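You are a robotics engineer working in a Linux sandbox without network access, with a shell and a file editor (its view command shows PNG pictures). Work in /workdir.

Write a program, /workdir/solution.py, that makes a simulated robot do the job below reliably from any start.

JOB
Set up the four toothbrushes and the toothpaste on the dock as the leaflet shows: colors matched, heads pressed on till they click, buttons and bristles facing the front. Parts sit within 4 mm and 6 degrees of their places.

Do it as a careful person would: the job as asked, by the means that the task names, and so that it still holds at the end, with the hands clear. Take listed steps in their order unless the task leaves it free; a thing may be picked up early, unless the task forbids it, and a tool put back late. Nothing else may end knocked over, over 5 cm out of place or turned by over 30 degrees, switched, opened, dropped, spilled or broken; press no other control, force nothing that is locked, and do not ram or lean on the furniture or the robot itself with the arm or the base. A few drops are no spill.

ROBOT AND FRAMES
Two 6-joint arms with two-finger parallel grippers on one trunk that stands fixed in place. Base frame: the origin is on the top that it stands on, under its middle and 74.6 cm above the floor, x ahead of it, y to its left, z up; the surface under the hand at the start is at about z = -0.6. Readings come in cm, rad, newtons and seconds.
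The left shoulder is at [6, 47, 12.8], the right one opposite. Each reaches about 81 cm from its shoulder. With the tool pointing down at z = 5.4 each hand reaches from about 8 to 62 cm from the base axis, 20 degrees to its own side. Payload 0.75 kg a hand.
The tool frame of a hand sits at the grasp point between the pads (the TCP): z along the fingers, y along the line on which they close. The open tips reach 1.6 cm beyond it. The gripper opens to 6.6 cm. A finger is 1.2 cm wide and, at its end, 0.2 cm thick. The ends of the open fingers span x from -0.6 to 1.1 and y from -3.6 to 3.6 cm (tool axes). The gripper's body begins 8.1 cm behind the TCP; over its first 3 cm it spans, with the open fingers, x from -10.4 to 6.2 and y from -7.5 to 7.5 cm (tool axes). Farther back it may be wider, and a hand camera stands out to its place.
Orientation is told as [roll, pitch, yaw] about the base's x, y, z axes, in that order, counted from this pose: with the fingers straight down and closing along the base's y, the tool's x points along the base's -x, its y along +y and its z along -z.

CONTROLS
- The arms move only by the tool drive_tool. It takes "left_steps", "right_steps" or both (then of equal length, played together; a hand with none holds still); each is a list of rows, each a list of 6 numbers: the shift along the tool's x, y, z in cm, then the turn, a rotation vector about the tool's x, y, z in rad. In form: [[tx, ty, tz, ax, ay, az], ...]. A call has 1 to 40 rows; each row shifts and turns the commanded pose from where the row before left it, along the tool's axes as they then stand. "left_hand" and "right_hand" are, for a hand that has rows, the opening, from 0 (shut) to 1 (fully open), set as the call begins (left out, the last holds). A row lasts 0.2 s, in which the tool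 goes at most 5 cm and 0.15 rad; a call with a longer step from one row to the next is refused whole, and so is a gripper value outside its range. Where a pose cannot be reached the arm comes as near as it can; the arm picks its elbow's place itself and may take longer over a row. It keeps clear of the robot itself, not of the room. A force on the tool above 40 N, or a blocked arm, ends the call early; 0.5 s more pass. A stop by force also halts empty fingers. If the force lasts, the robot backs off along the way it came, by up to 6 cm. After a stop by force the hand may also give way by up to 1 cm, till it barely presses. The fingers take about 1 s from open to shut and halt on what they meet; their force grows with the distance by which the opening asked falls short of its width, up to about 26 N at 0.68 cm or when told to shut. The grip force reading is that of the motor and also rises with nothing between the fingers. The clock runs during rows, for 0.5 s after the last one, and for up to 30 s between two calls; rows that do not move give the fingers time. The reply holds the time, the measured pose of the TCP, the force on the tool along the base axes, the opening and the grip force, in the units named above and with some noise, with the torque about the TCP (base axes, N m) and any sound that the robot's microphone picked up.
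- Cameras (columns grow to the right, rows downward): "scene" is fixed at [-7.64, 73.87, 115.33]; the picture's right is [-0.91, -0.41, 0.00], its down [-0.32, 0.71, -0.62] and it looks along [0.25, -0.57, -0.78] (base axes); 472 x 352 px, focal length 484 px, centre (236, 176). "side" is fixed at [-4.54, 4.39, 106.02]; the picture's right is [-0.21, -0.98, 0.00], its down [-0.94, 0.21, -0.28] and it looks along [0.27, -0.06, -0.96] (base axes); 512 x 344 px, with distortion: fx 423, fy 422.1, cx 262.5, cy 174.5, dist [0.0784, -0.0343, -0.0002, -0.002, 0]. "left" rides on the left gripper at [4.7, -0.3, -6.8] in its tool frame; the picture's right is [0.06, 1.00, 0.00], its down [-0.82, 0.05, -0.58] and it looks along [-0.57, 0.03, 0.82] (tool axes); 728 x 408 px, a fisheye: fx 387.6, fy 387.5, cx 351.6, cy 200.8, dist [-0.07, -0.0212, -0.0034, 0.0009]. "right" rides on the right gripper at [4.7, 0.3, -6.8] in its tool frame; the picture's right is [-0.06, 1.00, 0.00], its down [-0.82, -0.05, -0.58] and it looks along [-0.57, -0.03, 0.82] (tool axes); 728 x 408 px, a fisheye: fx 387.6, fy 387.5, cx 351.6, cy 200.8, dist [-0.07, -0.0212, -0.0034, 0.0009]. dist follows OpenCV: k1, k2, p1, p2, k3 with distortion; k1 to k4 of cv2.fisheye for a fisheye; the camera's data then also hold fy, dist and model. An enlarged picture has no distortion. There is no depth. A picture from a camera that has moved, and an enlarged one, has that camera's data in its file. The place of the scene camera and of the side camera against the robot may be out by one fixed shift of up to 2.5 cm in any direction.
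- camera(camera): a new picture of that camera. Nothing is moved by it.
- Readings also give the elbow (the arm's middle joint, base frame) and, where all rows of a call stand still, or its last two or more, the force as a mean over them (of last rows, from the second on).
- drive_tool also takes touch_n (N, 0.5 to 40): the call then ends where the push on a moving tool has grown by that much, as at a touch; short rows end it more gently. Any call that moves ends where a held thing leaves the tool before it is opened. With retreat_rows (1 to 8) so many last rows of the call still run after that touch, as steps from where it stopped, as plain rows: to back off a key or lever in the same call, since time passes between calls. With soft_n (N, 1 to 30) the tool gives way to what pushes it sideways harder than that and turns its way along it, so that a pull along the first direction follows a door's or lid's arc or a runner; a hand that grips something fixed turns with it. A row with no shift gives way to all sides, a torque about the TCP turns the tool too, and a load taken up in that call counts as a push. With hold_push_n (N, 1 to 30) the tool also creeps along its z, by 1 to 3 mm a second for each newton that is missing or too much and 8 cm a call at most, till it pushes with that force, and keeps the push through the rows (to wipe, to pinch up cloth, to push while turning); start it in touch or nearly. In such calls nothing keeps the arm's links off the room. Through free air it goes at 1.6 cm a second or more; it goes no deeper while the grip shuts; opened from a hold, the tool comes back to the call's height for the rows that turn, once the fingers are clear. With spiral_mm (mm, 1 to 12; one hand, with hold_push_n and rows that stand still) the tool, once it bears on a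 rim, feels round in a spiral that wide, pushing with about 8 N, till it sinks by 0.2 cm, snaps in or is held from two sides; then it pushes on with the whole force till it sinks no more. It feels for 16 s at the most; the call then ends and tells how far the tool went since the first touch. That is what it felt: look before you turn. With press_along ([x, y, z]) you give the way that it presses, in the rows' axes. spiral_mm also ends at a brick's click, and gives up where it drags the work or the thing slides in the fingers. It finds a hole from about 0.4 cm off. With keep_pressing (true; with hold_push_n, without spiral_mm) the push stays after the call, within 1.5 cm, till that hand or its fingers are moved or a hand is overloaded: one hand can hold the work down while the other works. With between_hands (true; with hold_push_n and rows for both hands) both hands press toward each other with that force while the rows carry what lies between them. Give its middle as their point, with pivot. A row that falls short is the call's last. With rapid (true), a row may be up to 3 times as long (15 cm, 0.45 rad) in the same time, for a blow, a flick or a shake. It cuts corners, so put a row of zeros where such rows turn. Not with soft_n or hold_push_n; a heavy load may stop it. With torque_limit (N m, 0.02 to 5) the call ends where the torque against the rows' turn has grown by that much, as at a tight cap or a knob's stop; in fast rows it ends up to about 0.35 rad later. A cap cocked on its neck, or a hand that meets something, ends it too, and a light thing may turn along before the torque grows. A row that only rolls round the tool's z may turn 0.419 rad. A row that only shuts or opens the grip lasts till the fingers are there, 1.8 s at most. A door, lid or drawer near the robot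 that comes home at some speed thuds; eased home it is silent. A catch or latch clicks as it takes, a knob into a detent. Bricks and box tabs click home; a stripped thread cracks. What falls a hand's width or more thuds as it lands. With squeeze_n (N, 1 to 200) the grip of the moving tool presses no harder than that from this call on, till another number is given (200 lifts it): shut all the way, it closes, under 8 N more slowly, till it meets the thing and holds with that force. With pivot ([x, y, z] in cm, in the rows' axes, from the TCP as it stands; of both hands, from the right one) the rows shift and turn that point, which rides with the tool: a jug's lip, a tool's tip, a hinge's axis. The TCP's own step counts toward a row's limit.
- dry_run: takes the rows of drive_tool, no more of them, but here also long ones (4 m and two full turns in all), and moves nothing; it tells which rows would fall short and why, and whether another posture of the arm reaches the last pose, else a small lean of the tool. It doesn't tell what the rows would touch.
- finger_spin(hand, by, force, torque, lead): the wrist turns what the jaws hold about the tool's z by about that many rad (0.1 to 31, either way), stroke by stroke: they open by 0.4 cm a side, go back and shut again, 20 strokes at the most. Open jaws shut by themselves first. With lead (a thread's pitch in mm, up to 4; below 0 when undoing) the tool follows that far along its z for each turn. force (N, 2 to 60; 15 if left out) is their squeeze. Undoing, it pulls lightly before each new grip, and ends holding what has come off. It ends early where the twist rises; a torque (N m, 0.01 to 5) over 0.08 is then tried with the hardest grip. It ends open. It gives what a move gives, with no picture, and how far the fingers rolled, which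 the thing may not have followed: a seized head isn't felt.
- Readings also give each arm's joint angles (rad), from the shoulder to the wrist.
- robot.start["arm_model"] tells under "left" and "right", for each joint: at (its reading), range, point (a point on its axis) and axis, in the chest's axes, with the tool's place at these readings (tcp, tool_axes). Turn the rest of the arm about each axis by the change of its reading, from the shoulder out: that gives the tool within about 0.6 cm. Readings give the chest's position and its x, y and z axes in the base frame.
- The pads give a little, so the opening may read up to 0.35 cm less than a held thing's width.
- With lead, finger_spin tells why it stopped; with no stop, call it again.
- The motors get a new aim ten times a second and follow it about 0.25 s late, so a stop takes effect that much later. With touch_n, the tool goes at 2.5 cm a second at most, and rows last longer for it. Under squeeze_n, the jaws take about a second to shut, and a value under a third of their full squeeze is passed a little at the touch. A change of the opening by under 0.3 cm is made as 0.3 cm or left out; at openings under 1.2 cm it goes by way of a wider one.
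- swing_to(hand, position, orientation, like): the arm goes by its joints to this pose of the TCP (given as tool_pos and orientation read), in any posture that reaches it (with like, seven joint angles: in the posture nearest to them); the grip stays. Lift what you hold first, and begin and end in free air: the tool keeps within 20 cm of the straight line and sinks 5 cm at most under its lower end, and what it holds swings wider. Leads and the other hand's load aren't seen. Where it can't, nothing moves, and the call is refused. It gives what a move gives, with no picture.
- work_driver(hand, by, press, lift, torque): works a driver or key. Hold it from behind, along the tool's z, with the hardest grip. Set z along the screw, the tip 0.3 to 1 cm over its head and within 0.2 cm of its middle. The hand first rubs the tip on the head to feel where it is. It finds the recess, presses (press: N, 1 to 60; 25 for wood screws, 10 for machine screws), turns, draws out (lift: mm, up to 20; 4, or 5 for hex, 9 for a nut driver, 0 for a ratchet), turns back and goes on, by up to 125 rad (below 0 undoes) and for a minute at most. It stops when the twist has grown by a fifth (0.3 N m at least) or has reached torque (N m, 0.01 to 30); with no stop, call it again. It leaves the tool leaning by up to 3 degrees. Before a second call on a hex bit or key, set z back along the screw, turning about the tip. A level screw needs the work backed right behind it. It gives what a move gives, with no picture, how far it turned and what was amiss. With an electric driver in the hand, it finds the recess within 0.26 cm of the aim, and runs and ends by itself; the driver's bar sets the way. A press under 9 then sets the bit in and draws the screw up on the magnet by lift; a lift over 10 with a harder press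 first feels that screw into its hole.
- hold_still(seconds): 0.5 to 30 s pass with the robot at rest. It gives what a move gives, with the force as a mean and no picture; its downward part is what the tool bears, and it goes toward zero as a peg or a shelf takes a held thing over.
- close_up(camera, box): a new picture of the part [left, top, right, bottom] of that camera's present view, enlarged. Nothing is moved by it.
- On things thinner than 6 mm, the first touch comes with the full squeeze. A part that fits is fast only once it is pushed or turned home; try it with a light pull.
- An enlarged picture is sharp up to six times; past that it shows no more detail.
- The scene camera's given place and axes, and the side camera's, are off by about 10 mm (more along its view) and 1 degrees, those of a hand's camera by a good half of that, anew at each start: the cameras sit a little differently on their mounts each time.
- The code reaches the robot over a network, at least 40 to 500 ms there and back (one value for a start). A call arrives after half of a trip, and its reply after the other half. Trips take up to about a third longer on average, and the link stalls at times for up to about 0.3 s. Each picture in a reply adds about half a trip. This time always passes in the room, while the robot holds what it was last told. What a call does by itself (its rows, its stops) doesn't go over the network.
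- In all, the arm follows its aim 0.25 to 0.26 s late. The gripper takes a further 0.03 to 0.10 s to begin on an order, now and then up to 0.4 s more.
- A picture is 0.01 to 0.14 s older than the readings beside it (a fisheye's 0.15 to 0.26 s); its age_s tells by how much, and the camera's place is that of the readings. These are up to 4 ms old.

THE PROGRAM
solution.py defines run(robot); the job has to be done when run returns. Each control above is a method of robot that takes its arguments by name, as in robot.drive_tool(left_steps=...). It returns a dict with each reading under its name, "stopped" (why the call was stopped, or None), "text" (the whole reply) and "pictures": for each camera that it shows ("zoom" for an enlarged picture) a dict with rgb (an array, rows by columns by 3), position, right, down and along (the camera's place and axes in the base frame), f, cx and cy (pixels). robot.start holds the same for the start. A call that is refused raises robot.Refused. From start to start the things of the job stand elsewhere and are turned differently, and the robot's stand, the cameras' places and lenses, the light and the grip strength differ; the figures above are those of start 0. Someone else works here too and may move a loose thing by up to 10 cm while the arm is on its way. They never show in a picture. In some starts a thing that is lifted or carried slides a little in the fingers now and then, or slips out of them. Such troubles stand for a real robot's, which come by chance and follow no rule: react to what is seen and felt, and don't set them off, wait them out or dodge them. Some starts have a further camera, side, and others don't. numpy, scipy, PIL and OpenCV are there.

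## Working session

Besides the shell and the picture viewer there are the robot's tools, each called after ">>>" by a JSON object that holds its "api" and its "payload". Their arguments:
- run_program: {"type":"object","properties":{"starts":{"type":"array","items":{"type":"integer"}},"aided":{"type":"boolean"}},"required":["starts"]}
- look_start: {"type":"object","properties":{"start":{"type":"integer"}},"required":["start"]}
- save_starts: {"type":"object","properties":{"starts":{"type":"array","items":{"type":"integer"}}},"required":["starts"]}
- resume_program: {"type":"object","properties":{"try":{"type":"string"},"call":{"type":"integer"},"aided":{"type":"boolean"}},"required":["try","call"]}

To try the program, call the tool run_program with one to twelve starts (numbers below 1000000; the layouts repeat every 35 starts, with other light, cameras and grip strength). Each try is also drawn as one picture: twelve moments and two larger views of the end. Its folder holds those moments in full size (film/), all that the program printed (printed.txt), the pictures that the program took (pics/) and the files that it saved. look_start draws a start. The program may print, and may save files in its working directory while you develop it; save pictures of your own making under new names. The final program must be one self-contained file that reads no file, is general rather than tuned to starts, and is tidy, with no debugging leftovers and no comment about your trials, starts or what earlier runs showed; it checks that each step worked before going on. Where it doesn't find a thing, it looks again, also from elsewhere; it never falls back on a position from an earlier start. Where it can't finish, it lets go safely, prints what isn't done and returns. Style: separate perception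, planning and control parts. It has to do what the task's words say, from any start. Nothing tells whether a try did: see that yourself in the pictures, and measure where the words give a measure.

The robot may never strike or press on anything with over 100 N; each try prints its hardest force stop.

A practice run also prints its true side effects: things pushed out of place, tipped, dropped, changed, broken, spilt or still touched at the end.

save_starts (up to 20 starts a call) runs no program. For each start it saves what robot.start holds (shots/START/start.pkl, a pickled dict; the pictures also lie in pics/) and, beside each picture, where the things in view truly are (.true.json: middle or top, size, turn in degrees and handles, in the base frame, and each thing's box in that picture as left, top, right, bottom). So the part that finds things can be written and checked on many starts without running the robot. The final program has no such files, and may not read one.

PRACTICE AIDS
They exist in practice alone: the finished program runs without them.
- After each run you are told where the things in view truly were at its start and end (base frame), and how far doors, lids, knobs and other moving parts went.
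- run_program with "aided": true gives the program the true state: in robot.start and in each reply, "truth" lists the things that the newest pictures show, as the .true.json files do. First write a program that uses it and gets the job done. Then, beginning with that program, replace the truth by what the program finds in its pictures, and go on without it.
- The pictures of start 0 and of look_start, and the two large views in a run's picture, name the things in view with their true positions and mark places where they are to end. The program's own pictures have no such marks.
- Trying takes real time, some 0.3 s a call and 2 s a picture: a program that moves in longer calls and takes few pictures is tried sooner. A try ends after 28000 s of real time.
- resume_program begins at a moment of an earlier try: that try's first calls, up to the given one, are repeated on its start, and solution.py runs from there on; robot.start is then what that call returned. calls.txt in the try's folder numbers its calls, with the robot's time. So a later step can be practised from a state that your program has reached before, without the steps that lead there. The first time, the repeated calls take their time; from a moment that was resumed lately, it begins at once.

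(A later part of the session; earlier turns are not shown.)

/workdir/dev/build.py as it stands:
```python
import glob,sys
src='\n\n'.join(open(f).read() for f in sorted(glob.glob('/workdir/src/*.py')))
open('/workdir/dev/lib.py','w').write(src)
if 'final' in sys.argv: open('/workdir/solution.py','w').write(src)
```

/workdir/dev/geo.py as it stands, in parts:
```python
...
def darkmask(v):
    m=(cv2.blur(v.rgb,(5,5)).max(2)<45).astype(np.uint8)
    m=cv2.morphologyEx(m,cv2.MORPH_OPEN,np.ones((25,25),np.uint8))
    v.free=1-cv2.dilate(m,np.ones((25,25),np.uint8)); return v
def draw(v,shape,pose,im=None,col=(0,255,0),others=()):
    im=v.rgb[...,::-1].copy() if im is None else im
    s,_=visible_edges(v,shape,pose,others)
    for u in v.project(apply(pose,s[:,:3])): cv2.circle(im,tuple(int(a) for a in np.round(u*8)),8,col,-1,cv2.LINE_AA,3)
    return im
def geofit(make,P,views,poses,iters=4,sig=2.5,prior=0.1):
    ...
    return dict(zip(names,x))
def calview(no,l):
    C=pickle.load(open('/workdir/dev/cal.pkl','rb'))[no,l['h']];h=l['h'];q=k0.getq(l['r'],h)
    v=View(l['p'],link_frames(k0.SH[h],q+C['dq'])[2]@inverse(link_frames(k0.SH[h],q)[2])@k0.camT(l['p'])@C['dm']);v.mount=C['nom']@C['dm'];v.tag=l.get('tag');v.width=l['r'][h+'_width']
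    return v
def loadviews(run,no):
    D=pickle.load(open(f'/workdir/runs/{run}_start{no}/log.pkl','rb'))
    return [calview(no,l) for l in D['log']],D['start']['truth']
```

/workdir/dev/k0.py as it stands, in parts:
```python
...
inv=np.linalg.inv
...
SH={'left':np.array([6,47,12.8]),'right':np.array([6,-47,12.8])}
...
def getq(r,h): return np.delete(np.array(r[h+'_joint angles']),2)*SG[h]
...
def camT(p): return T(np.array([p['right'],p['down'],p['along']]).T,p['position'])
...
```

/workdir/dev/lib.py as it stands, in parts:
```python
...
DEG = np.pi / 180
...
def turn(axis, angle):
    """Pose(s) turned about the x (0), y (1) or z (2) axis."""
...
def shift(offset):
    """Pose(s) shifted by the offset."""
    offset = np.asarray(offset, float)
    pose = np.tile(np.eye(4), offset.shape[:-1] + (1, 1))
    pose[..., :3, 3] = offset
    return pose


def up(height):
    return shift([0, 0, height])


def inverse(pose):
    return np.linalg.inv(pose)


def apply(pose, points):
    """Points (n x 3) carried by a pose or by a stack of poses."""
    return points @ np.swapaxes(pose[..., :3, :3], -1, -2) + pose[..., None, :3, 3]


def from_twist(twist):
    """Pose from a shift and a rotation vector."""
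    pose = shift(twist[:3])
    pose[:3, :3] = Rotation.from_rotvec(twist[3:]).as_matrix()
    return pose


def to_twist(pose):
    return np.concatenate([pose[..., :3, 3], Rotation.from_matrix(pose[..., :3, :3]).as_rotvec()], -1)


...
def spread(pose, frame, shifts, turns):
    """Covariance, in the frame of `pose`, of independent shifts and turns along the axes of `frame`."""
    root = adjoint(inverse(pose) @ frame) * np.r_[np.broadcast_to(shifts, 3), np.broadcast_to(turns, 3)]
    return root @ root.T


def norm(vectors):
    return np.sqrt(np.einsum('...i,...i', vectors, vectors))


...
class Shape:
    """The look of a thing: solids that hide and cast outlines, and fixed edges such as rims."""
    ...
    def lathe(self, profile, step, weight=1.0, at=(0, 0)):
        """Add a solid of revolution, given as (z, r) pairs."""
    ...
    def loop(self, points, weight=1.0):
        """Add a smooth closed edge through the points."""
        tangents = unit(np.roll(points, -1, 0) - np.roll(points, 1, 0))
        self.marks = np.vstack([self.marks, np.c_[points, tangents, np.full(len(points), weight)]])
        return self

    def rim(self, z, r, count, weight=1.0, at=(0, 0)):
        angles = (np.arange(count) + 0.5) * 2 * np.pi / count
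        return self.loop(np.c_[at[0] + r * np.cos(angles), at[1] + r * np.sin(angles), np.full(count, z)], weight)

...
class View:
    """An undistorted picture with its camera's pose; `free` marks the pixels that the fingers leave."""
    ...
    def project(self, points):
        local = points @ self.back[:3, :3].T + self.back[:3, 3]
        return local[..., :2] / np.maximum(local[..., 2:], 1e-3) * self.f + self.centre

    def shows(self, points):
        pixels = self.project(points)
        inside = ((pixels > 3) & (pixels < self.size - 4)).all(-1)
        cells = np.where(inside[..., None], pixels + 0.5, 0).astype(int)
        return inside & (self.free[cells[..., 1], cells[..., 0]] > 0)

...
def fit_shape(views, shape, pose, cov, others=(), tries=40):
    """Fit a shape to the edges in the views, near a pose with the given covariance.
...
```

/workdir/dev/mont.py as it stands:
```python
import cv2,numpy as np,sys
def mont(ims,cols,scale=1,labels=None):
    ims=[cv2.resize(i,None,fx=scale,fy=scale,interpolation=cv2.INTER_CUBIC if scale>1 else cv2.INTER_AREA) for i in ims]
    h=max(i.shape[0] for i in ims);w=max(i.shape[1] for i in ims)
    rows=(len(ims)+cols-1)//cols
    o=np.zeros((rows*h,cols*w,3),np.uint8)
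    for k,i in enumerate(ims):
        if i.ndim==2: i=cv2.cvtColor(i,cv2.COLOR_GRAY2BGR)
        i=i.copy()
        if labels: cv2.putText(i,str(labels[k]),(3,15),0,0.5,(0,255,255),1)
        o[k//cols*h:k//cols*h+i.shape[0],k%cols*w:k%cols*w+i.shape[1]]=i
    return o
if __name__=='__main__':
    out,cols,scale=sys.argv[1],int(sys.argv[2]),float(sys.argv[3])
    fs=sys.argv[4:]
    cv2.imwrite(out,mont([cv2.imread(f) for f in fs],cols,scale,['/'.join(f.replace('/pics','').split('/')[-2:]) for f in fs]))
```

View /workdir/view/a.png

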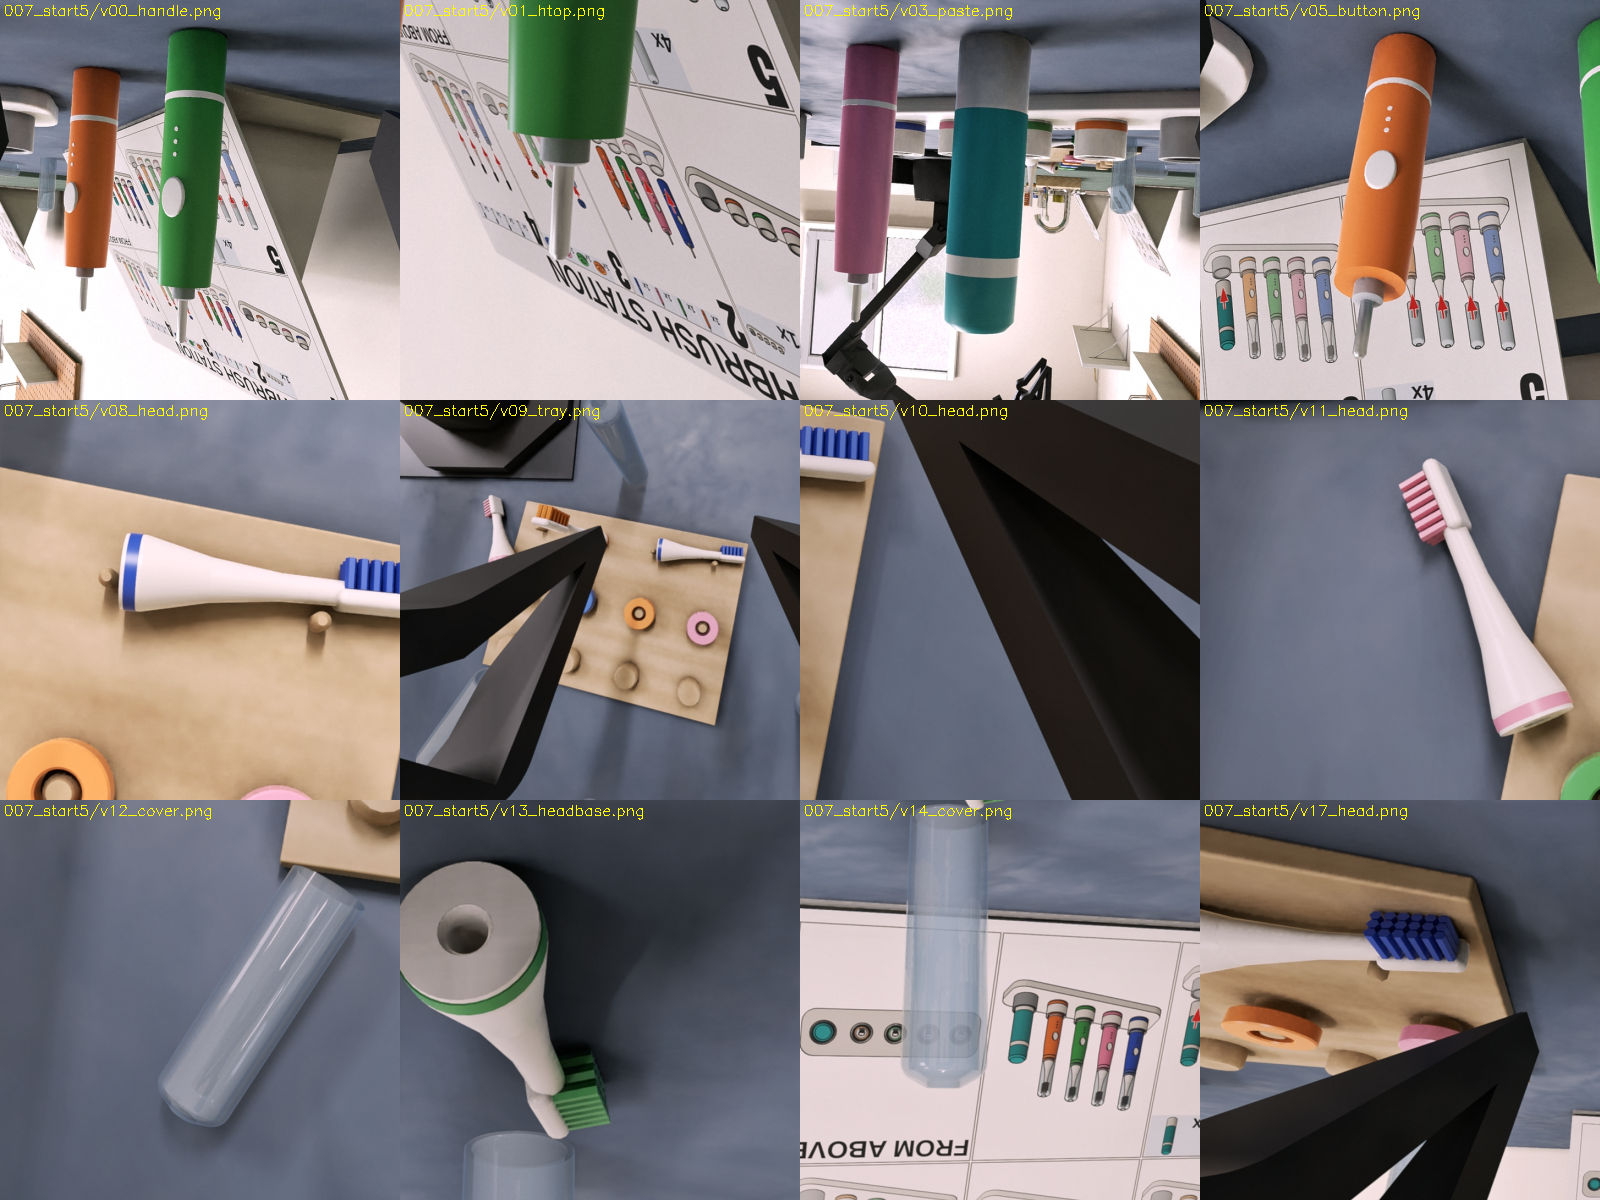

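```bash
cd /workdir
cat > src/05_arm.py <<'EOF'
# Joint angles are kept in the right arm's sense; MIRROR turns an arm's readings into that.
SIDES = ('left', 'right')
MIRROR = {'left': np.array([-1, 1, 1, -1, 1, -1]), 'right': np.ones(6)}
JOINT_LOW = np.array([-3.054, -1.815, 0.035, -3.054, -1.832, -3.054])
JOINT_HIGH = np.array([3.054, 1.221, 3.106, 3.054, 2.199, 3.054])
UPPER_ARM, FOREARM, HAND_LENGTH = np.array([5.955, 0, 30.0]), 30.0, 19.97
FULL_OPENING = 6.6
DOWN = turn(1, np.pi)


class Kinematics:
    """An arm's geometry, with its errors: joint offsets and twists of its base and of its camera's mount."""

    ERROR_SIZES = np.repeat([0.06, 0.06, 0.5, 0.01, 0.7, 0.012], 3)

    def __init__(self, shoulder, mount, errors=np.zeros(18)):
        self.offsets = errors[:6]
        self.base = shift(shoulder) @ from_twist(errors[6:12])
        self.mount = mount @ from_twist(errors[12:])

    def links(self, q):
        """Poses of the elbow, the wrist and the tool for joint readings (... x 6)."""
        q = q + self.offsets
        elbow = self.base @ turn(2, q[..., 0]) @ turn(1, q[..., 1]) @ shift(UPPER_ARM)
        wrist = elbow @ turn(1, q[..., 2] - np.pi / 2) @ shift([FOREARM, 0, 0]) @ turn(0, q[..., 3])
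        tool = wrist @ turn(1, q[..., 4]) @ turn(0, q[..., 5]) @ (turn(1, np.pi / 2) @ up(HAND_LENGTH))
        return elbow, wrist, tool

    def tool(self, q):
        return self.links(q)[2]

    def angles(self, tool, bend):
        """Joint readings for tool poses, with the wrist bent the way of `bend` (1 or -1); nan if out of reach."""
        tool = inverse(self.base) @ tool
        wrist = tool[..., :3, 3] - HAND_LENGTH * tool[..., :3, 2]
        upper, crook, span = norm(UPPER_ARM), np.arctan2(UPPER_ARM[0], UPPER_ARM[2]), norm(wrist)
        span = np.where((span > 5) & (span < upper + FOREARM), span, np.nan)
        q0 = np.arctan2(wrist[..., 1], wrist[..., 0])
        q1 = (np.arccos(wrist[..., 2] / span) - crook
              - np.arccos((upper ** 2 + span ** 2 - FOREARM ** 2) / (2 * upper * span)))
        q2 = np.arccos((span ** 2 - upper ** 2 - FOREARM ** 2) / (2 * upper * FOREARM)) + crook
        rest = turn(1, np.pi / 2 - q1 - q2) @ turn(2, -q0) @ tool @ turn(1, -np.pi / 2)
        return np.stack([q0, q1, q2, np.arctan2(bend * rest[..., 1, 0], -bend * rest[..., 2, 0]),
                         bend * np.arccos(np.clip(rest[..., 0, 0], -1, 1)),
                         np.arctan2(bend * rest[..., 0, 1], bend * rest[..., 0, 2])], -1) - self.offsets
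EOF
python3 dev/build.py
cat > dev/cal2.py <<'EOF'
from geo import *
M=pickle.load(open('calib.pkl','rb'))
out={}
for no in (0,5,10,23):
  for h in SIDES:
    L=[m for m in M if m['no']==no and m['h']==h]
    q=np.array([m['q'] for m in L]);cam=np.array([m['cam'] for m in L]);rel=np.array([m['rel'] for m in L]);tool=np.array([m['tool'] for m in L])
    W=np.array([np.linalg.inv(np.linalg.cholesky(m['cov']*.15+np.diag([.03,.03,.03,.001,.001,.001])**2)) for m in L])
    K0=Kinematics(k0.SH[h],np.eye(4))
    nom=inverse(K0.tool(q))@cam;mount=from_twist(np.median(to_twist(nom),0))
    print('nom',to_twist(mount),'std',to_twist(nom).std(0),'\n   tool',to_twist(inverse(K0.tool(q))@tool).mean(0),to_twist(inverse(tool)@cam).std(0))
    for mode in (0,1):
      def res(x):
        D=L[0]['truth']@from_twist(x[:6]);K=Kinematics(k0.SH[h],nom if mode else mount,x[6:])
        e=to_twist(inverse(K.tool(q)@K.mount@rel)@D)
        return np.r_[(W@e[...,None]).ravel(),x/np.r_[[.03,.03,.03,.0003,.0003,.005],Kinematics.ERROR_SIZES]]
      s=least_squares(res,np.zeros(24));x=s.x
      print(no,h,mode,round(s.cost),x[6:])
    out[no,h]=dict(err=x[6:],mount=mount,dock=L[0]['truth']@from_twist(x[:6]))
pickle.dump(out,open('cal.pkl','wb'))
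EOF
cd dev && python3 cal2.py; python3 - <<'EOF'
import pickle
D=pickle.load(open('/workdir/runs/007_start5/log.pkl','rb'))
l=D['log'][0];print({k:v for k,v in l['p'].items() if k!='rgb'});print({k:v for k,v in D['start']['pictures']['left'].items() if k!='rgb'})
for t in D['start']['truth']: print(t)
EOF
```

```text
nom [ 4.614 -0.426 -6.921 -0.491 -0.462  1.458] std [0.025 0.02  0.028 0.001 0.001 0.002] 
   tool [-0.006  0.003 -0.002  0.    -0.001 -0.001] [0.025 0.02  0.017 0.001 0.001 0.001]
0 left 0 225 [ 0.004  0.007 -0.    -0.025  0.005  0.011  0.272  0.18  -0.021 -0.003 -0.006  0.     0.037  0.198 -0.714  0.001 -0.001 -0.   ]
0 left 1 133 [ 0.004  0.006 -0.    -0.025  0.005  0.009  0.255  0.181  0.001 -0.002 -0.005  0.     0.056  0.213 -0.72   0.002 -0.002  0.001]
nom [ 4.739  0.291 -6.962 -0.469 -0.499  1.574] std [0.033 0.02  0.033 0.001 0.001 0.001] 
   tool [-0.004 -0.012  0.012  0.001 -0.001  0.001] [0.019 0.018 0.021 0.001 0.001 0.001]
0 right 0 206 [ 0.007 -0.003  0.004 -0.046  0.027 -0.024  0.327  0.422  0.194 -0.009  0.003  0.    -0.267 -0.612  0.381 -0.006 -0.    -0.001]
0 right 1 87 [ 0.006 -0.003  0.005 -0.047  0.027 -0.026  0.311  0.463  0.16  -0.008  0.003  0.    -0.257 -0.608  0.367 -0.006 -0.001  0.   ]
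nom [ 4.623 -0.436 -6.92  -0.491 -0.462  1.46 ] std [0.035 0.022 0.023 0.001 0.001 0.001] 
   tool [-0.006 -0.005 -0.     0.    -0.001 -0.   ] [0.024 0.016 0.012 0.001 0.001 0.001]
5 left 0 238 [ 0.007 -0.001 -0.013 -0.006  0.02  -0.048 -0.118 -0.094 -0.096  0.     0.007  0.     0.318  0.075  0.273 -0.005 -0.009 -0.009]
5 left 1 161 [ 0.008 -0.001 -0.012 -0.005  0.02  -0.049 -0.191 -0.111 -0.018 -0.001  0.009  0.     0.311  0.076  0.303 -0.005 -0.01  -0.005]
nom [ 4.738  0.307 -6.979 -0.469 -0.499  1.575] std [0.021 0.019 0.037 0.001 0.001 0.001] 
   tool [-0.005  0.007 -0.001 -0.    -0.001  0.001] [0.018 0.015 0.026 0.001 0.001 0.001]
5 right 0 267 [ 0.027 -0.006 -0.009 -0.092  0.031  0.044  0.532  0.453  0.058 -0.012  0.007  0.001 -0.034 -0.066  0.778  0.006  0.002  0.004]
5 right 1 160 [ 0.029 -0.006 -0.007 -0.092  0.031  0.042  0.6    0.455  0.054 -0.012  0.008  0.001 -0.022 -0.059  0.773  0.006  0.001  0.007]
nom [ 4.621 -0.434 -6.921 -0.491 -0.463  1.459] std [0.026 0.018 0.033 0.002 0.001 0.001] 
   tool [-0.004 -0.005 -0.002 -0.    -0.001 -0.001] [0.014 0.019 0.023 0.001 0.001 0.001]
10 left 0 365 [-0.001 -0.017 -0.003  0.014 -0.02   0.001 -0.497 -0.152 -0.06   0.005  0.018 -0.     0.105 -0.424 -0.251  0.001 -0.    -0.   ]
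10 left 1 256 [-0.001 -0.015 -0.005  0.014 -0.02   0.007 -0.534 -0.097 -0.017  0.005  0.016 -0.     0.077 -0.448 -0.171 -0.     0.003 -0.006]
nom [ 4.732  0.299 -6.96  -0.47  -0.499  1.576] std [0.029 0.025 0.027 0.001 0.001 0.002] 
   tool [-0.017 -0.008  0.013 -0.    -0.001  0.001] [0.021 0.021 0.02  0.001 0.001 0.001]
10 right 0 309 [ 0.02   0.011 -0.01  -0.057  0.018 -0.005  0.219  0.137  0.275 -0.004 -0.001  0.001  0.413  0.475 -0.444  0.005  0.005  0.002]
10 right 1 225 [ 0.02   0.011 -0.009 -0.057  0.018 -0.007  0.262  0.156  0.231 -0.002 -0.003  0.001  0.424  0.475 -0.431  0.005  0.003  0.005]
nom [ 4.619 -0.428 -6.917 -0.491 -0.462  1.459] std [0.026 0.019 0.022 0.001 0.001 0.001] 
   tool [-0.005  0.003 -0.006 -0.    -0.001 -0.001] [0.013 0.018 0.022 0.001 0.001 0.001]
23 left 0 253 [ 0.001  0.002 -0.    -0.012  0.007 -0.03   0.259  0.168  0.053 -0.003 -0.001  0.    -0.077  0.355 -1.215  0.007  0.004  0.001]
23 left 1 133 [ 0.002  0.001 -0.    -0.012  0.007 -0.027  0.209  0.164  0.091 -0.002 -0.     0.    -0.091  0.359 -1.183  0.007  0.005  0.   ]
nom [ 4.741  0.305 -6.973 -0.469 -0.499  1.576] std [0.026 0.02  0.037 0.001 0.001 0.001] 
   tool [-0.005 -0.002  0.004  0.    -0.001  0.001] [0.017 0.019 0.016 0.001 0.001 0.001]
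23 right 0 250 [-0.004  0.005  0.003  0.009 -0.032 -0.034 -0.573 -0.125  0.36   0.001 -0.001 -0.     0.201 -0.489 -0.664  0.    -0.002 -0.004]
23 right 1 170 [-0.005  0.005  0.004  0.009 -0.032 -0.033 -0.594 -0.035  0.286  0.003 -0.002 -0.     0.183 -0.476 -0.71  -0.    -0.002 -0.005]
{'position': array([41.97, 51.94,  8.9 ]), 'right': array([ 0.9461,  0.3238, -0.0078]), 'down': array([ 0.0218, -0.0394,  0.9989]), 'along': array([ 0.3232, -0.9453, -0.0442]), 'f': 933.8, 'cx': 352.8, 'cy': 383.9, 'age_s': 0.182}
{'position': array([24.14,  0.53, 27.99]), 'right': array([-0.0521,  0.9985,  0.0165]), 'down': array([0.8207, 0.0334, 0.5703]), 'along': array([ 0.5689,  0.0432, -0.8213]), 'f': 387.6, 'cx': 351.6, 'cy': 200.8, 'fy': 387.5, 'dist': array([-0.07  , -0.0212, -0.0034,  0.0009]), 'model': 'fisheye', 'age_s': 0.179}
{'name': 'charging dock', 'centre': [29.6, 5.6, 1.8], 'size': [32.0, 9.0, 4.2], 'yaw': 13.0, 'tilt': 0, 'foot_top_z': [-0.3, 3.9]}
{'name': 'toothbrush handle', 'centre': [24.4, 33.6, 7.2], 'size': [2.9, 2.9, 15.0], 'yaw': -76.0, 'tilt': 0, 'foot_top_z': [-0.3, 14.7]}
{'name': 'marker ring', 'centre': [28.6, -33.5, 1.5], 'size': [2.6, 2.6, 0.7], 'yaw': -99.0, 'tilt': 0, 'foot_top_z': [1.1, 1.8]}
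{'name': 'head cover', 'centre': [39.6, -43.7, 1.0], 'size': [2.6, 2.6, 8.4], 'yaw': -122.0, 'tilt': 90, 'foot_top_z': [-0.8, 2.8]}
{'name': 'toothbrush handle', 'centre': [23.0, 21.2, 7.2], 'size': [2.9, 2.9, 15.0], 'yaw': -66.0, 'tilt': 0, 'foot_top_z': [-0.3, 14.7]}
{'name': 'marker ring', 'centre': [30.3, -22.7, 1.5], 'size': [2.6, 2.6, 0.7], 'yaw': -99.0, 'tilt': 0, 'foot_top_z': [1.1, 1.8]}
{'name': 'head cover', 'centre': [15.9, -29.8, 3.9], 'size': [2.6, 2.6, 8.4], 'yaw': -129.0, 'tilt': 0, 'foot_top_z': [-0.3, 8.1]}
{'name': 'toothbrush handle', 'centre': [50.6, 27.8, 7.2], 'size': [2.9, 2.9, 15.0], 'yaw': -129.0, 'tilt': 0, 'foot_top_z': [-0.3, 14.7]}
{'name': 'marker ring', 'centre': [27.7, -38.9, 1.5], 'size': [2.6, 2.6, 0.7], 'yaw': -99.0, 'tilt': 0, 'foot_top_z': [1.1, 1.8]}
{'name': 'head cover', 'centre': [36.7, -13.0, 3.9], 'size': [2.6, 2.6, 8.4], 'yaw': -125.0, 'tilt': 0, 'foot_top_z': [-0.3, 8.1]}
{'name': 'toothbrush handle', 'centre': [47.0, 19.0, 7.2], 'size': [2.9, 2.9, 15.0], 'yaw': -120.0, 'tilt': 0, 'foot_top_z': [-0.3, 14.7]}
{'name': 'marker ring', 'centre': [29.5, -28.1, 1.5], 'size': [2.6, 2.6, 0.7], 'yaw': -99.0, 'tilt': 0, 'foot_top_z': [1.1, 1.8]}
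{'name': 'head cover', 'centre': [47.5, -31.9, 3.9], 'size': [2.6, 2.6, 8.4], 'yaw': -95.0, 'tilt': 0, 'foot_top_z': [-0.3, 8.1]}
{'name': 'toothpaste dispenser', 'centre': [30.3, 22.8, 6.8], 'size': [3.6, 3.6, 14.2], 'yaw': -7.0, 'tilt': 0, 'foot_top_z': [-0.3, 13.9]}
{'name': 'brush head', 'centre': [24.1, -23.0, 1.3], 'size': [2.0, 2.0, 7.6], 'yaw': 152.0, 'tilt': 94, 'foot_top_z': [0.0, 2.7]}
{'name': 'brush head', 'centre': [22.4, -42.5, 0.9], 'size': [2.0, 2.0, 7.6], 'yaw': -110.0, 'tilt': 100, 'foot_top_z': [-0.9, 2.7]}
```

```bash
cd /workdir/dev && python3 - <<'EOF'
s=open('geo.py').read()
a=s.index('def calview');b=s.index('def loadviews')
s=s[:a]+'''CAL=pickle.load(open('/workdir/dev/cal.pkl','rb'))
def calview(no,l):
    h=l['h'];C=CAL[no,h];q=k0.getq(l['r'],h);K0=Kinematics(k0.SH[h],np.eye(4));K=Kinematics(k0.SH[h],inverse(K0.tool(q))@k0.camT(l['p']),C['err'])
    v=View(l['p'],K.tool(q)@K.mount);v.mount=K.mount;v.tag=l.get('tag');v.width=l['r'][h+'_width']
    return v
def truepose(t): return shift(np.array(t['centre'])-[0,0,t['size'][2]/2])@turn(2,t['yaw']*DEG)
def onplane(v,px,z):
    d=v.pose[:3,:3]@np.r_[(np.array(px)-v.centre)/v.f,1];return v.eye+d*(z-v.eye[2])/d[2]
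'''+s[b:]
open('geo.py','w').write(s)
EOF
cat > g_handle.py <<'EOF'
from geo import *
def oval(z,y,a,b,n):
    t=np.arange(n)*2*np.pi/n;return np.c_[a*np.cos(t),np.full(n,-y),z+b*np.sin(t)]
def make(p):
    s=Shape().lathe([(0.15,p['r0']),(3,p['r1']),(6,p['r2']),(9,p['r3']),(p['zt'],p['r4'])],.5)
    s.lathe([(p['zt'],p['rc']),(p['zc'],p['rc'])],.22).lathe([(p['zc'],p['rs']),(14.8,p['rs']),(15,.12)],.22)
    s.rim(p['b0'],p['r1']+.01,24).rim(p['b1'],p['r1']+.01,24).rim(p['zt'],p['r4'],24).rim(p['zc'],p['rc'],12).rim(p['z0'],p['r0'],24,.5)
    s.loop(oval(p['zb'],p['yb'],p['a'],p['b'],20))
    return s
P=dict(r0=1.4,r1=1.4,r2=1.38,r3=1.34,r4=1.25,zt=12.2,rc=.5,zc=12.8,rs=.2,b0=3,b1=3.3,z0=.1,zb=7.9,yb=1.45,a=.6,b=.9)
def makep(p):
    s=Shape().lathe([(0.15,p['r0']),(p['b0'],p['r1']),(p['b1'],p['r2']),(p['zt'],p['r3']),(14.2,p['r4'])],.5)
    s.rim(p['b0'],p['r1']+.01,24).rim(p['b1'],p['r2']+.01,24).rim(p['b2'],p['r2']+.01,24).rim(14.2,p['r4'],24).rim(p['z0'],p['r0'],24,.5)
    return s
PP=dict(r0=1.75,r1=1.75,r2=1.75,r3=1.75,r4=1.2,zt=13.7,b0=3.6,b1=10.8,b2=11.7,z0=.1)
if __name__=='__main__':
  V,T=loadviews('007',5);ims=[]
  for mk,P,nm in ((make,P,'handle'),(makep,PP,'disp')):
    vs=[];ps=[];p0=[]
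    for v in V:
        for t in T:
            if nm in t['name']:
                p=truepose(t)
                if norm(p[:3,3]+[0,0,7]-v.eye)>26: continue
                f=fit_shape([v],mk(P),p,spread(p,p@up(7),.2,[.01,.01,.03]))
                if f.score>.45 and f.shown>.3: vs.append(v);ps.append(f.pose);p0.append(p)
    P=geofit(mk,P,vs,ps,7,5)
    for v,p,q in zip(vs,ps,p0): print(v.tag,v.back[:3,:3]@((p@up(7))[:3,3]-(q@up(7))[:3,3]),norm((p@up(7))[:3,3]-v.eye).round(1),to_twist(inverse(q)@p)[3:]/DEG)
    ims+=[draw(v,mk(P),p) for v,p in zip(vs,ps)][:5]
  cv2.imwrite('../view/a.png',mont(ims[:6],3,.72))
EOF
python3 g_handle.py
```

```text
rms,w [0.617 0.709]
r0=1.412(0.011) r1=1.436(0.010) r2=1.435(0.011) r3=1.380(0.011) r4=1.203(0.011) zt=12.210(0.031) rc=0.516(0.007) zc=12.828(0.028) rs=0.209(0.004) b0=2.939(0.049) b1=3.254(0.048) z0=0.002(0.063) zb=7.958(0.037) yb=1.364(0.076) a=0.687(0.027) b=0.971(0.016)
handle [-0.07   0.07  -0.064] 25.4 [ 0.161 -0.424  4.183]
htop [ 0.004  0.055 -0.191] 25.3 [0.286 0.531 0.005]
hbot [-0.109  0.166 -0.521] 25.0 [-0.263  0.228  0.858]
rms,w nan
r0=1.750(0.100) r1=1.750(0.100) r2=1.750(0.100) r3=1.750(0.100) r4=1.200(0.100) zt=13.700(0.100) b0=3.600(0.100) b1=10.800(0.100) b2=11.700(0.100) z0=0.100(0.100)
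numpy/_core/fromnumeric.py:3860: RuntimeWarning: Mean of empty slice.
  return _methods._mean(a, axis=axis, dtype=dtype,
numpy/_core/_methods.py:144: RuntimeWarning: invalid value encountered in scalar divide
  ret = ret.dtype.type(ret / rcount)
```

View /workdir/view/a.png

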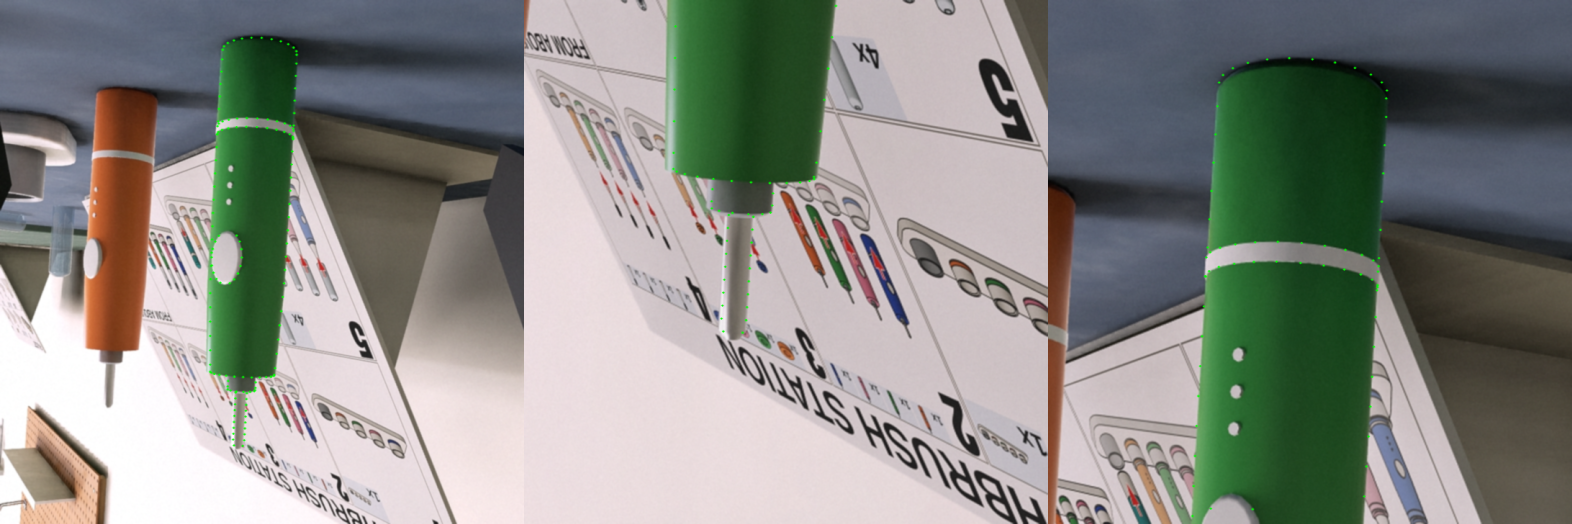

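```bash
cd /workdir/dev && cat >> geo.py <<'EOF'
def rect(v,pose,u0,u1,w0,w1,ppc,face=True,grid=1):
    """picture on the plane through pose's z axis (horizontal = z), facing the eye"""
    e=apply(inverse(pose),v.eye[None])[0]
    if face: pose=pose@turn(2,np.arctan2(e[1],e[0]))
    U,W=np.meshgrid(np.arange(u0,u1,1/ppc),np.arange(w0,w1,1/ppc))
    P=np.stack([0*U,W,U],-1) if face is not None else np.stack([U,-W,0*U],-1)
    im=cv2.remap(v.rgb[...,::-1],v.project(P@pose[:3,:3].T+pose[:3,3]).astype(np.float32),None,cv2.INTER_CUBIC)
    for u in np.arange(np.ceil(u0/grid)*grid,u1,grid):
        x=int(round((u-u0)*ppc));im[::4,min(x,im.shape[1]-1)]=(0,255,255);cv2.putText(im,'%g'%u,(x+2,12),0,.4,(0,0,255))
    for w in np.arange(np.ceil(w0/grid)*grid,w1,grid):
        y=int(round((w-w0)*ppc));im[min(y,im.shape[0]-1),::4]=(0,255,255);cv2.putText(im,'%g'%(w if face is not None else -w),(2,y-2),0,.4,(0,0,255))
    return im
def stack(ims):
    w=max(i.shape[1] for i in ims);return np.vstack([np.pad(i,((0,3),(0,w-i.shape[1]),(0,0))) for i in ims])
EOF
cat > t.py <<'EOF'
from geo import *
V,T=loadviews('007',5)
for i,v in enumerate(V): print(i,v.tag,v.eye,v.pose[:3,2],v.f)
ims=[rect(V[0],truepose(T[7]),-.5,15.5,-2,2,80),rect(V[3],truepose(T[13]),-.5,15.5,-2.3,2.3,80),rect(V[14],truepose(T[9]),-.5,9,-1.7,1.7,130)]
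cv2.imwrite('../view/a.png',stack(ims))
EOF
python3 t.py
```

```text
0 handle [42.139 51.76   9.016] [ 0.34  -0.94  -0.027] 933.8
1 htop [42.139 51.76   9.016] [ 0.34  -0.94  -0.027] 2052.2
2 hbot [42.139 51.76   9.016] [ 0.34  -0.94  -0.027] 2078.4
3 paste [36.879 49.912  7.69 ] [-0.21  -0.978 -0.018] 1020.9
4 dock [36.879 49.912  7.69 ] [-0.21  -0.978 -0.018] 1832.9
5 button [28.406 35.013 25.626] [ 0.65  -0.396 -0.649] 1363.6
6 button [28.406 35.013 25.626] [ 0.65  -0.396 -0.649] 1313.1
7 shaft [28.406 35.013 25.626] [ 0.65  -0.396 -0.649] 2715.7
8 head [ 26.179 -23.936  18.8  ] [-0.083 -0.063 -0.995] 1240.1
9 tray [ 26.179 -23.936  18.8  ] [-0.083 -0.063 -0.995] 358.8
10 head [ 26.179 -23.936  18.8  ] [-0.083 -0.063 -0.995] 1127.6
11 head [ 23.59  -39.969  19.191] [-0.039 -0.249 -0.968] 1251.5
12 cover [ 39.237 -42.418  19.237] [ 0.008 -0.161 -0.987] 1047.9
13 headbase [ 14.437 -14.156   7.857] [ 0.946  0.091 -0.311] 1860.1
14 cover [ 14.437 -14.156   7.857] [ 0.946  0.091 -0.311] 1310.9
15 ring [ 14.437 -14.156   7.857] [ 0.946  0.091 -0.311] 1636.0
16 headup [ 14.437 -14.156   7.857] [ 0.946  0.091 -0.311] 1960.8
17 head [ 14.437 -14.156   7.857] [ 0.946  0.091 -0.311] 721.3
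18 dock [ 10.239 -16.15    6.944] [ 0.565  0.488 -0.665] 749.8
19 socket [ 10.239 -16.15    6.944] [ 0.565  0.488 -0.665] 1332.3
```

View /workdir/view/a.png

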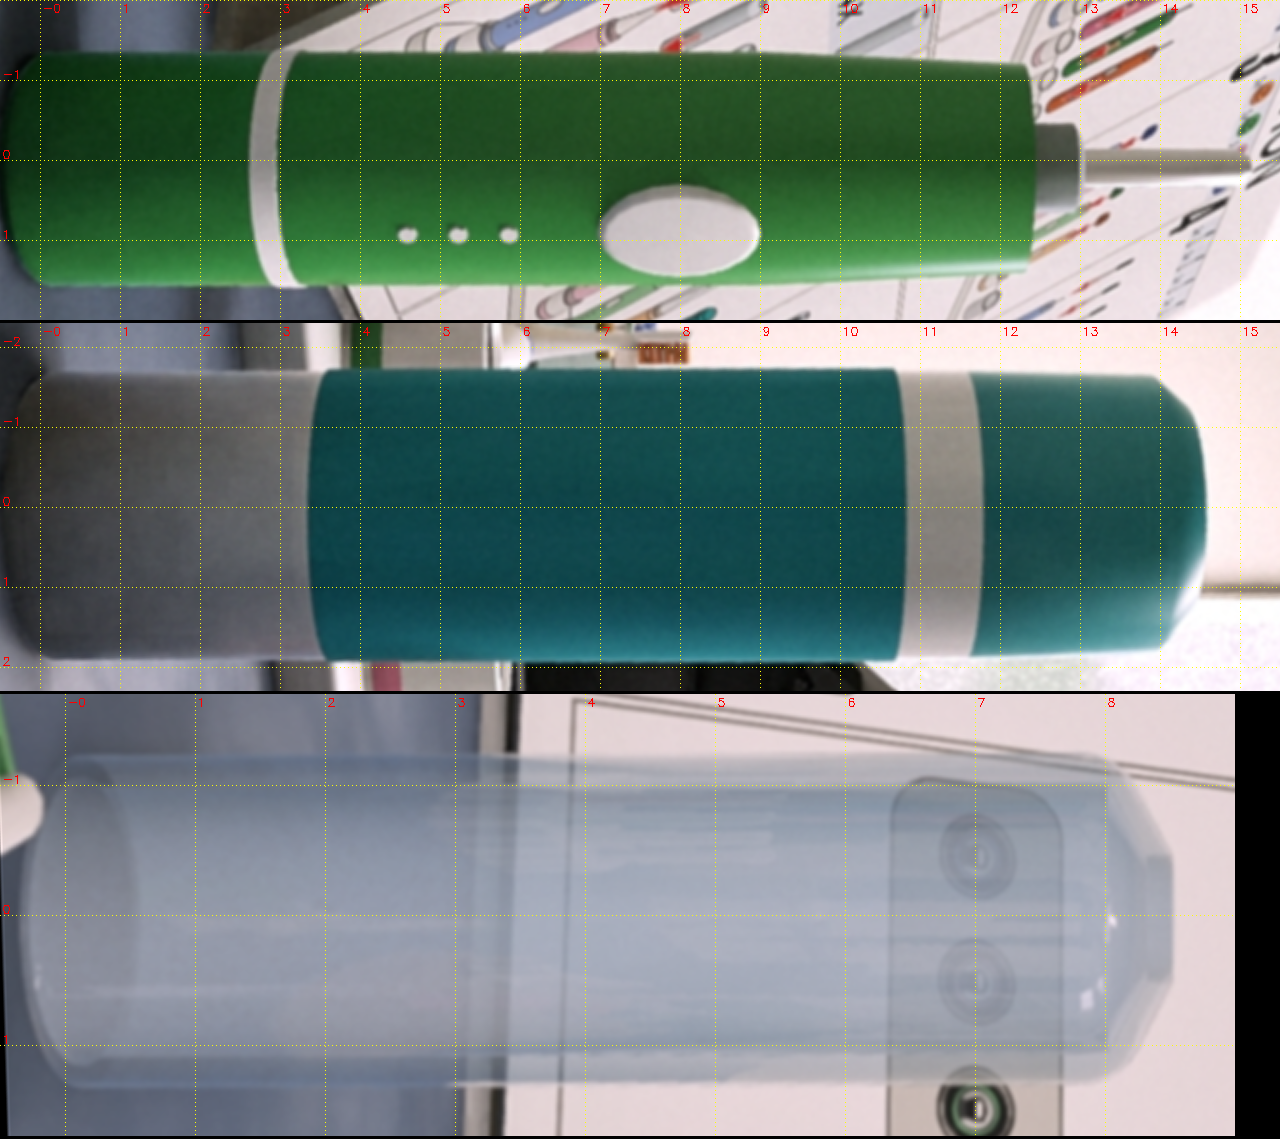

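```bash
cd /workdir/dev && cat > g_parts.py <<'EOF'
from geo import *
def oval(z,y,a,b,n):
    t=np.arange(n)*2*np.pi/n;return np.c_[a*np.cos(t),np.full(n,-y),z+b*np.sin(t)]
def handle(p):
    s=Shape().lathe([(0.15,p['r0']),(3,p['r1']),(8.5,p['r2']),(10.3,p['r3']),(p['zt'],p['r4'])],.47)
    s.lathe([(p['zt'],p['rc']),(p['zc'],p['rc'])],.22).lathe([(p['zc'],p['rs']),(14.8,p['rs']),(15,.12)],.22)
    s.rim(p['b0'],p['r1']+.01,24).rim(p['b1'],p['r1']+.01,24).rim(p['zt'],p['r4'],24).rim(p['zc'],p['rc'],12).rim(p['z0'],p['r0'],24,.5)
    s.loop(oval(p['zb'],p['yb'],p['a'],p['b'],20))
    return s
def paste(p):
    s=Shape().lathe([(0.15,p['r0']),(p['b0'],p['r0'])],.5).lathe([(p['b0'],p['r1']),(p['b1'],p['r1'])],.5).lathe([(p['b1'],p['r2']),(p['zt'],p['r3']),(14.2,p['r4'])],.52)
    s.rim(p['b0'],p['r1'],24).rim(p['b1'],p['r1'],24).rim(p['b2'],p['r2'],24).rim(14.2,p['r4'],24).rim(p['z0'],p['r0'],24,.5)
    return s
def cover(p):
    s=Shape().lathe([(0,p['r0']),(p['zt'],p['r1']),(8.4,p['r2'])],.4).rim(p['z0'],p['r0'],16).rim(8.4,p['r2'],10).rim(p['zt'],p['r1'],16)
    s.flanks=np.vstack([s.flanks,Shape().lathe([(0,p['ri']),(7.5,p['ri'])],.5).flanks])
    return s
def ring(p):
    return Shape().lathe([(0,p['ro']),(.7,p['ro'])],.3).rim(p['z1'],p['ro'],32).rim(p['z0'],p['ro'],32).rim(.7,p['ri'],20)
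ALL=[(handle,dict(r0=1.43,r1=1.44,r2=1.44,r3=1.36,r4=1.25,zt=12.2,rc=.52,zc=12.8,rs=.21,b0=2.95,b1=3.3,z0=.1,zb=7.96,yb=1.55,a=.6,b=.97),'handle'),
(paste,dict(r0=1.77,r1=1.8,r2=1.76,r3=1.7,r4=1.2,zt=13.8,b0=3.6,b1=10.6,b2=11.55,z0=.1),'disp'),
(cover,dict(r0=1.27,r1=1.27,r2=.45,zt=7.9,z0=0,ri=1.05),'cover'),(ring,dict(ro=1.3,ri=.6,z1=.7,z0=0),'ring')]
if __name__=='__main__':
  D={a[2]:[] for a in ALL};ims=[]
  for run,no in (('007',5),('006',0),('006',5),('006',10),('006',23)):
    V,T=loadviews(run,no)
    for mk,P,nm in ALL:
      sh=mk(P)
      for v in V:
        darkmask(v)
        for t in T:
            if nm in t['name']:
                p=truepose(t)
                if v.f/norm(t['centre']-v.eye)<(20 if nm!='ring' else 17) or not v.shows(np.array([t['centre']]))[0]: continue
                f=fit_shape([v],sh,p,spread(p,p,.15,[.004,.004,.02]),tries=8)
                if f.score>.45 and f.shown>.5: D[nm].append((v,f.pose,p,f.score))
    del V
  for mk,P,nm in ALL:
    vs,ps,p0,sc=map(list,zip(*D[nm]));print(nm,len(vs),np.percentile(sc,[25,50,75]))
    P=geofit(mk,P,vs,ps,6,2.5)
    d=np.array([np.r_[norm(p[:3,3]-v.eye)/norm(q[:3,3]-v.eye)*100-100,p[2,3]-q[2,3],to_twist(inverse(q)@p)[3:]/DEG] for v,p,q in zip(vs,ps,p0)])
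    print('  dist%,dz,rot',np.median(d,0),d.std(0))
EOF
time python3 g_parts.py
cat > t.py <<'EOF'
from geo import *
V,T=loadviews('007',5)
c=(np.array(T[2]['centre'])+T[11]['centre'])/2
tray=shift([c[0],c[1],.5])@turn(2,-99*DEG)
a=rect(V[9],tray,-13,13,-9,9,40,None,2)
def lying(t,v,p0,p1):
    c=np.array(t['centre']);d=onplane(v,p1,c[2]+3.8*np.cos(t['tilt']*DEG))-onplane(v,p0,c[2]-3.8*np.cos(t['tilt']*DEG));print(norm(d))
    return shift(c)@turn(2,np.arctan2(d[1],d[0]))@turn(1,t['tilt']*DEG)@up(-3.8)
b=rect(V[11],lying(T[15],V[11],(608,585),(395,112)),-.5,8.2,-1.3,1.3,150,grid=.5)
cv2.imwrite('../view/a.png',stack([a,b]))
EOF
python3 t.py
```

```text
handle 61 [0.702 0.749 0.77 ]
rms,w [0.387 0.826]
r0=1.451(0.006) r1=1.472(0.005) r2=1.444(0.005) r3=1.386(0.005) r4=1.294(0.005) zt=12.149(0.014) rc=0.553(0.002) zc=12.771(0.013) rs=0.230(0.001) b0=2.864(0.042) b1=3.221(0.041) z0=-0.019(0.052) zb=7.978(0.026) yb=1.527(0.006) a=0.554(0.005) b=0.952(0.008)
  dist%,dz,rot [-0.717  0.252 -0.02  -0.128  0.   ] [0.446 0.105 0.311 0.318 3.437]
disp 19 [0.595 0.676 0.708]
rms,w [0.35  0.834]
r0=1.810(0.010) r1=1.816(0.009) r2=1.780(0.010) r3=1.739(0.010) r4=1.384(0.008) zt=13.779(0.036) b0=3.583(0.052) b1=10.592(0.020) b2=11.507(0.017) z0=0.123(0.070)
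  dist%,dz,rot [-0.772  0.265 -0.108 -0.105 -0.   ] [0.51  0.174 0.178 0.246 0.   ]
cover 24 [0.581 0.688 0.761]
rms,w [0.459 0.68 ]
r0=1.285(0.008) r1=1.263(0.008) r2=0.485(0.004) zt=7.897(0.008) z0=0.007(0.051) ri=1.050(0.100)
  dist%,dz,rot [-0.295  0.116 -0.001  0.026 -0.   ] [0.774 0.238 0.665 0.652 0.003]
ring 17 [0.884 0.914 0.931]
rms,w [0.305 0.918]
ro=1.292(0.011) ri=0.595(0.006) z1=0.732(0.007) z0=0.060(0.011)
  dist%,dz,rot [ 0.568 -0.076  1.754  1.241 -0.002] [0.523 0.149 2.589 1.726 0.008]
7.928554750694188
real	0m19.056s
user	0m18.334s
sys	0m0.605s
```

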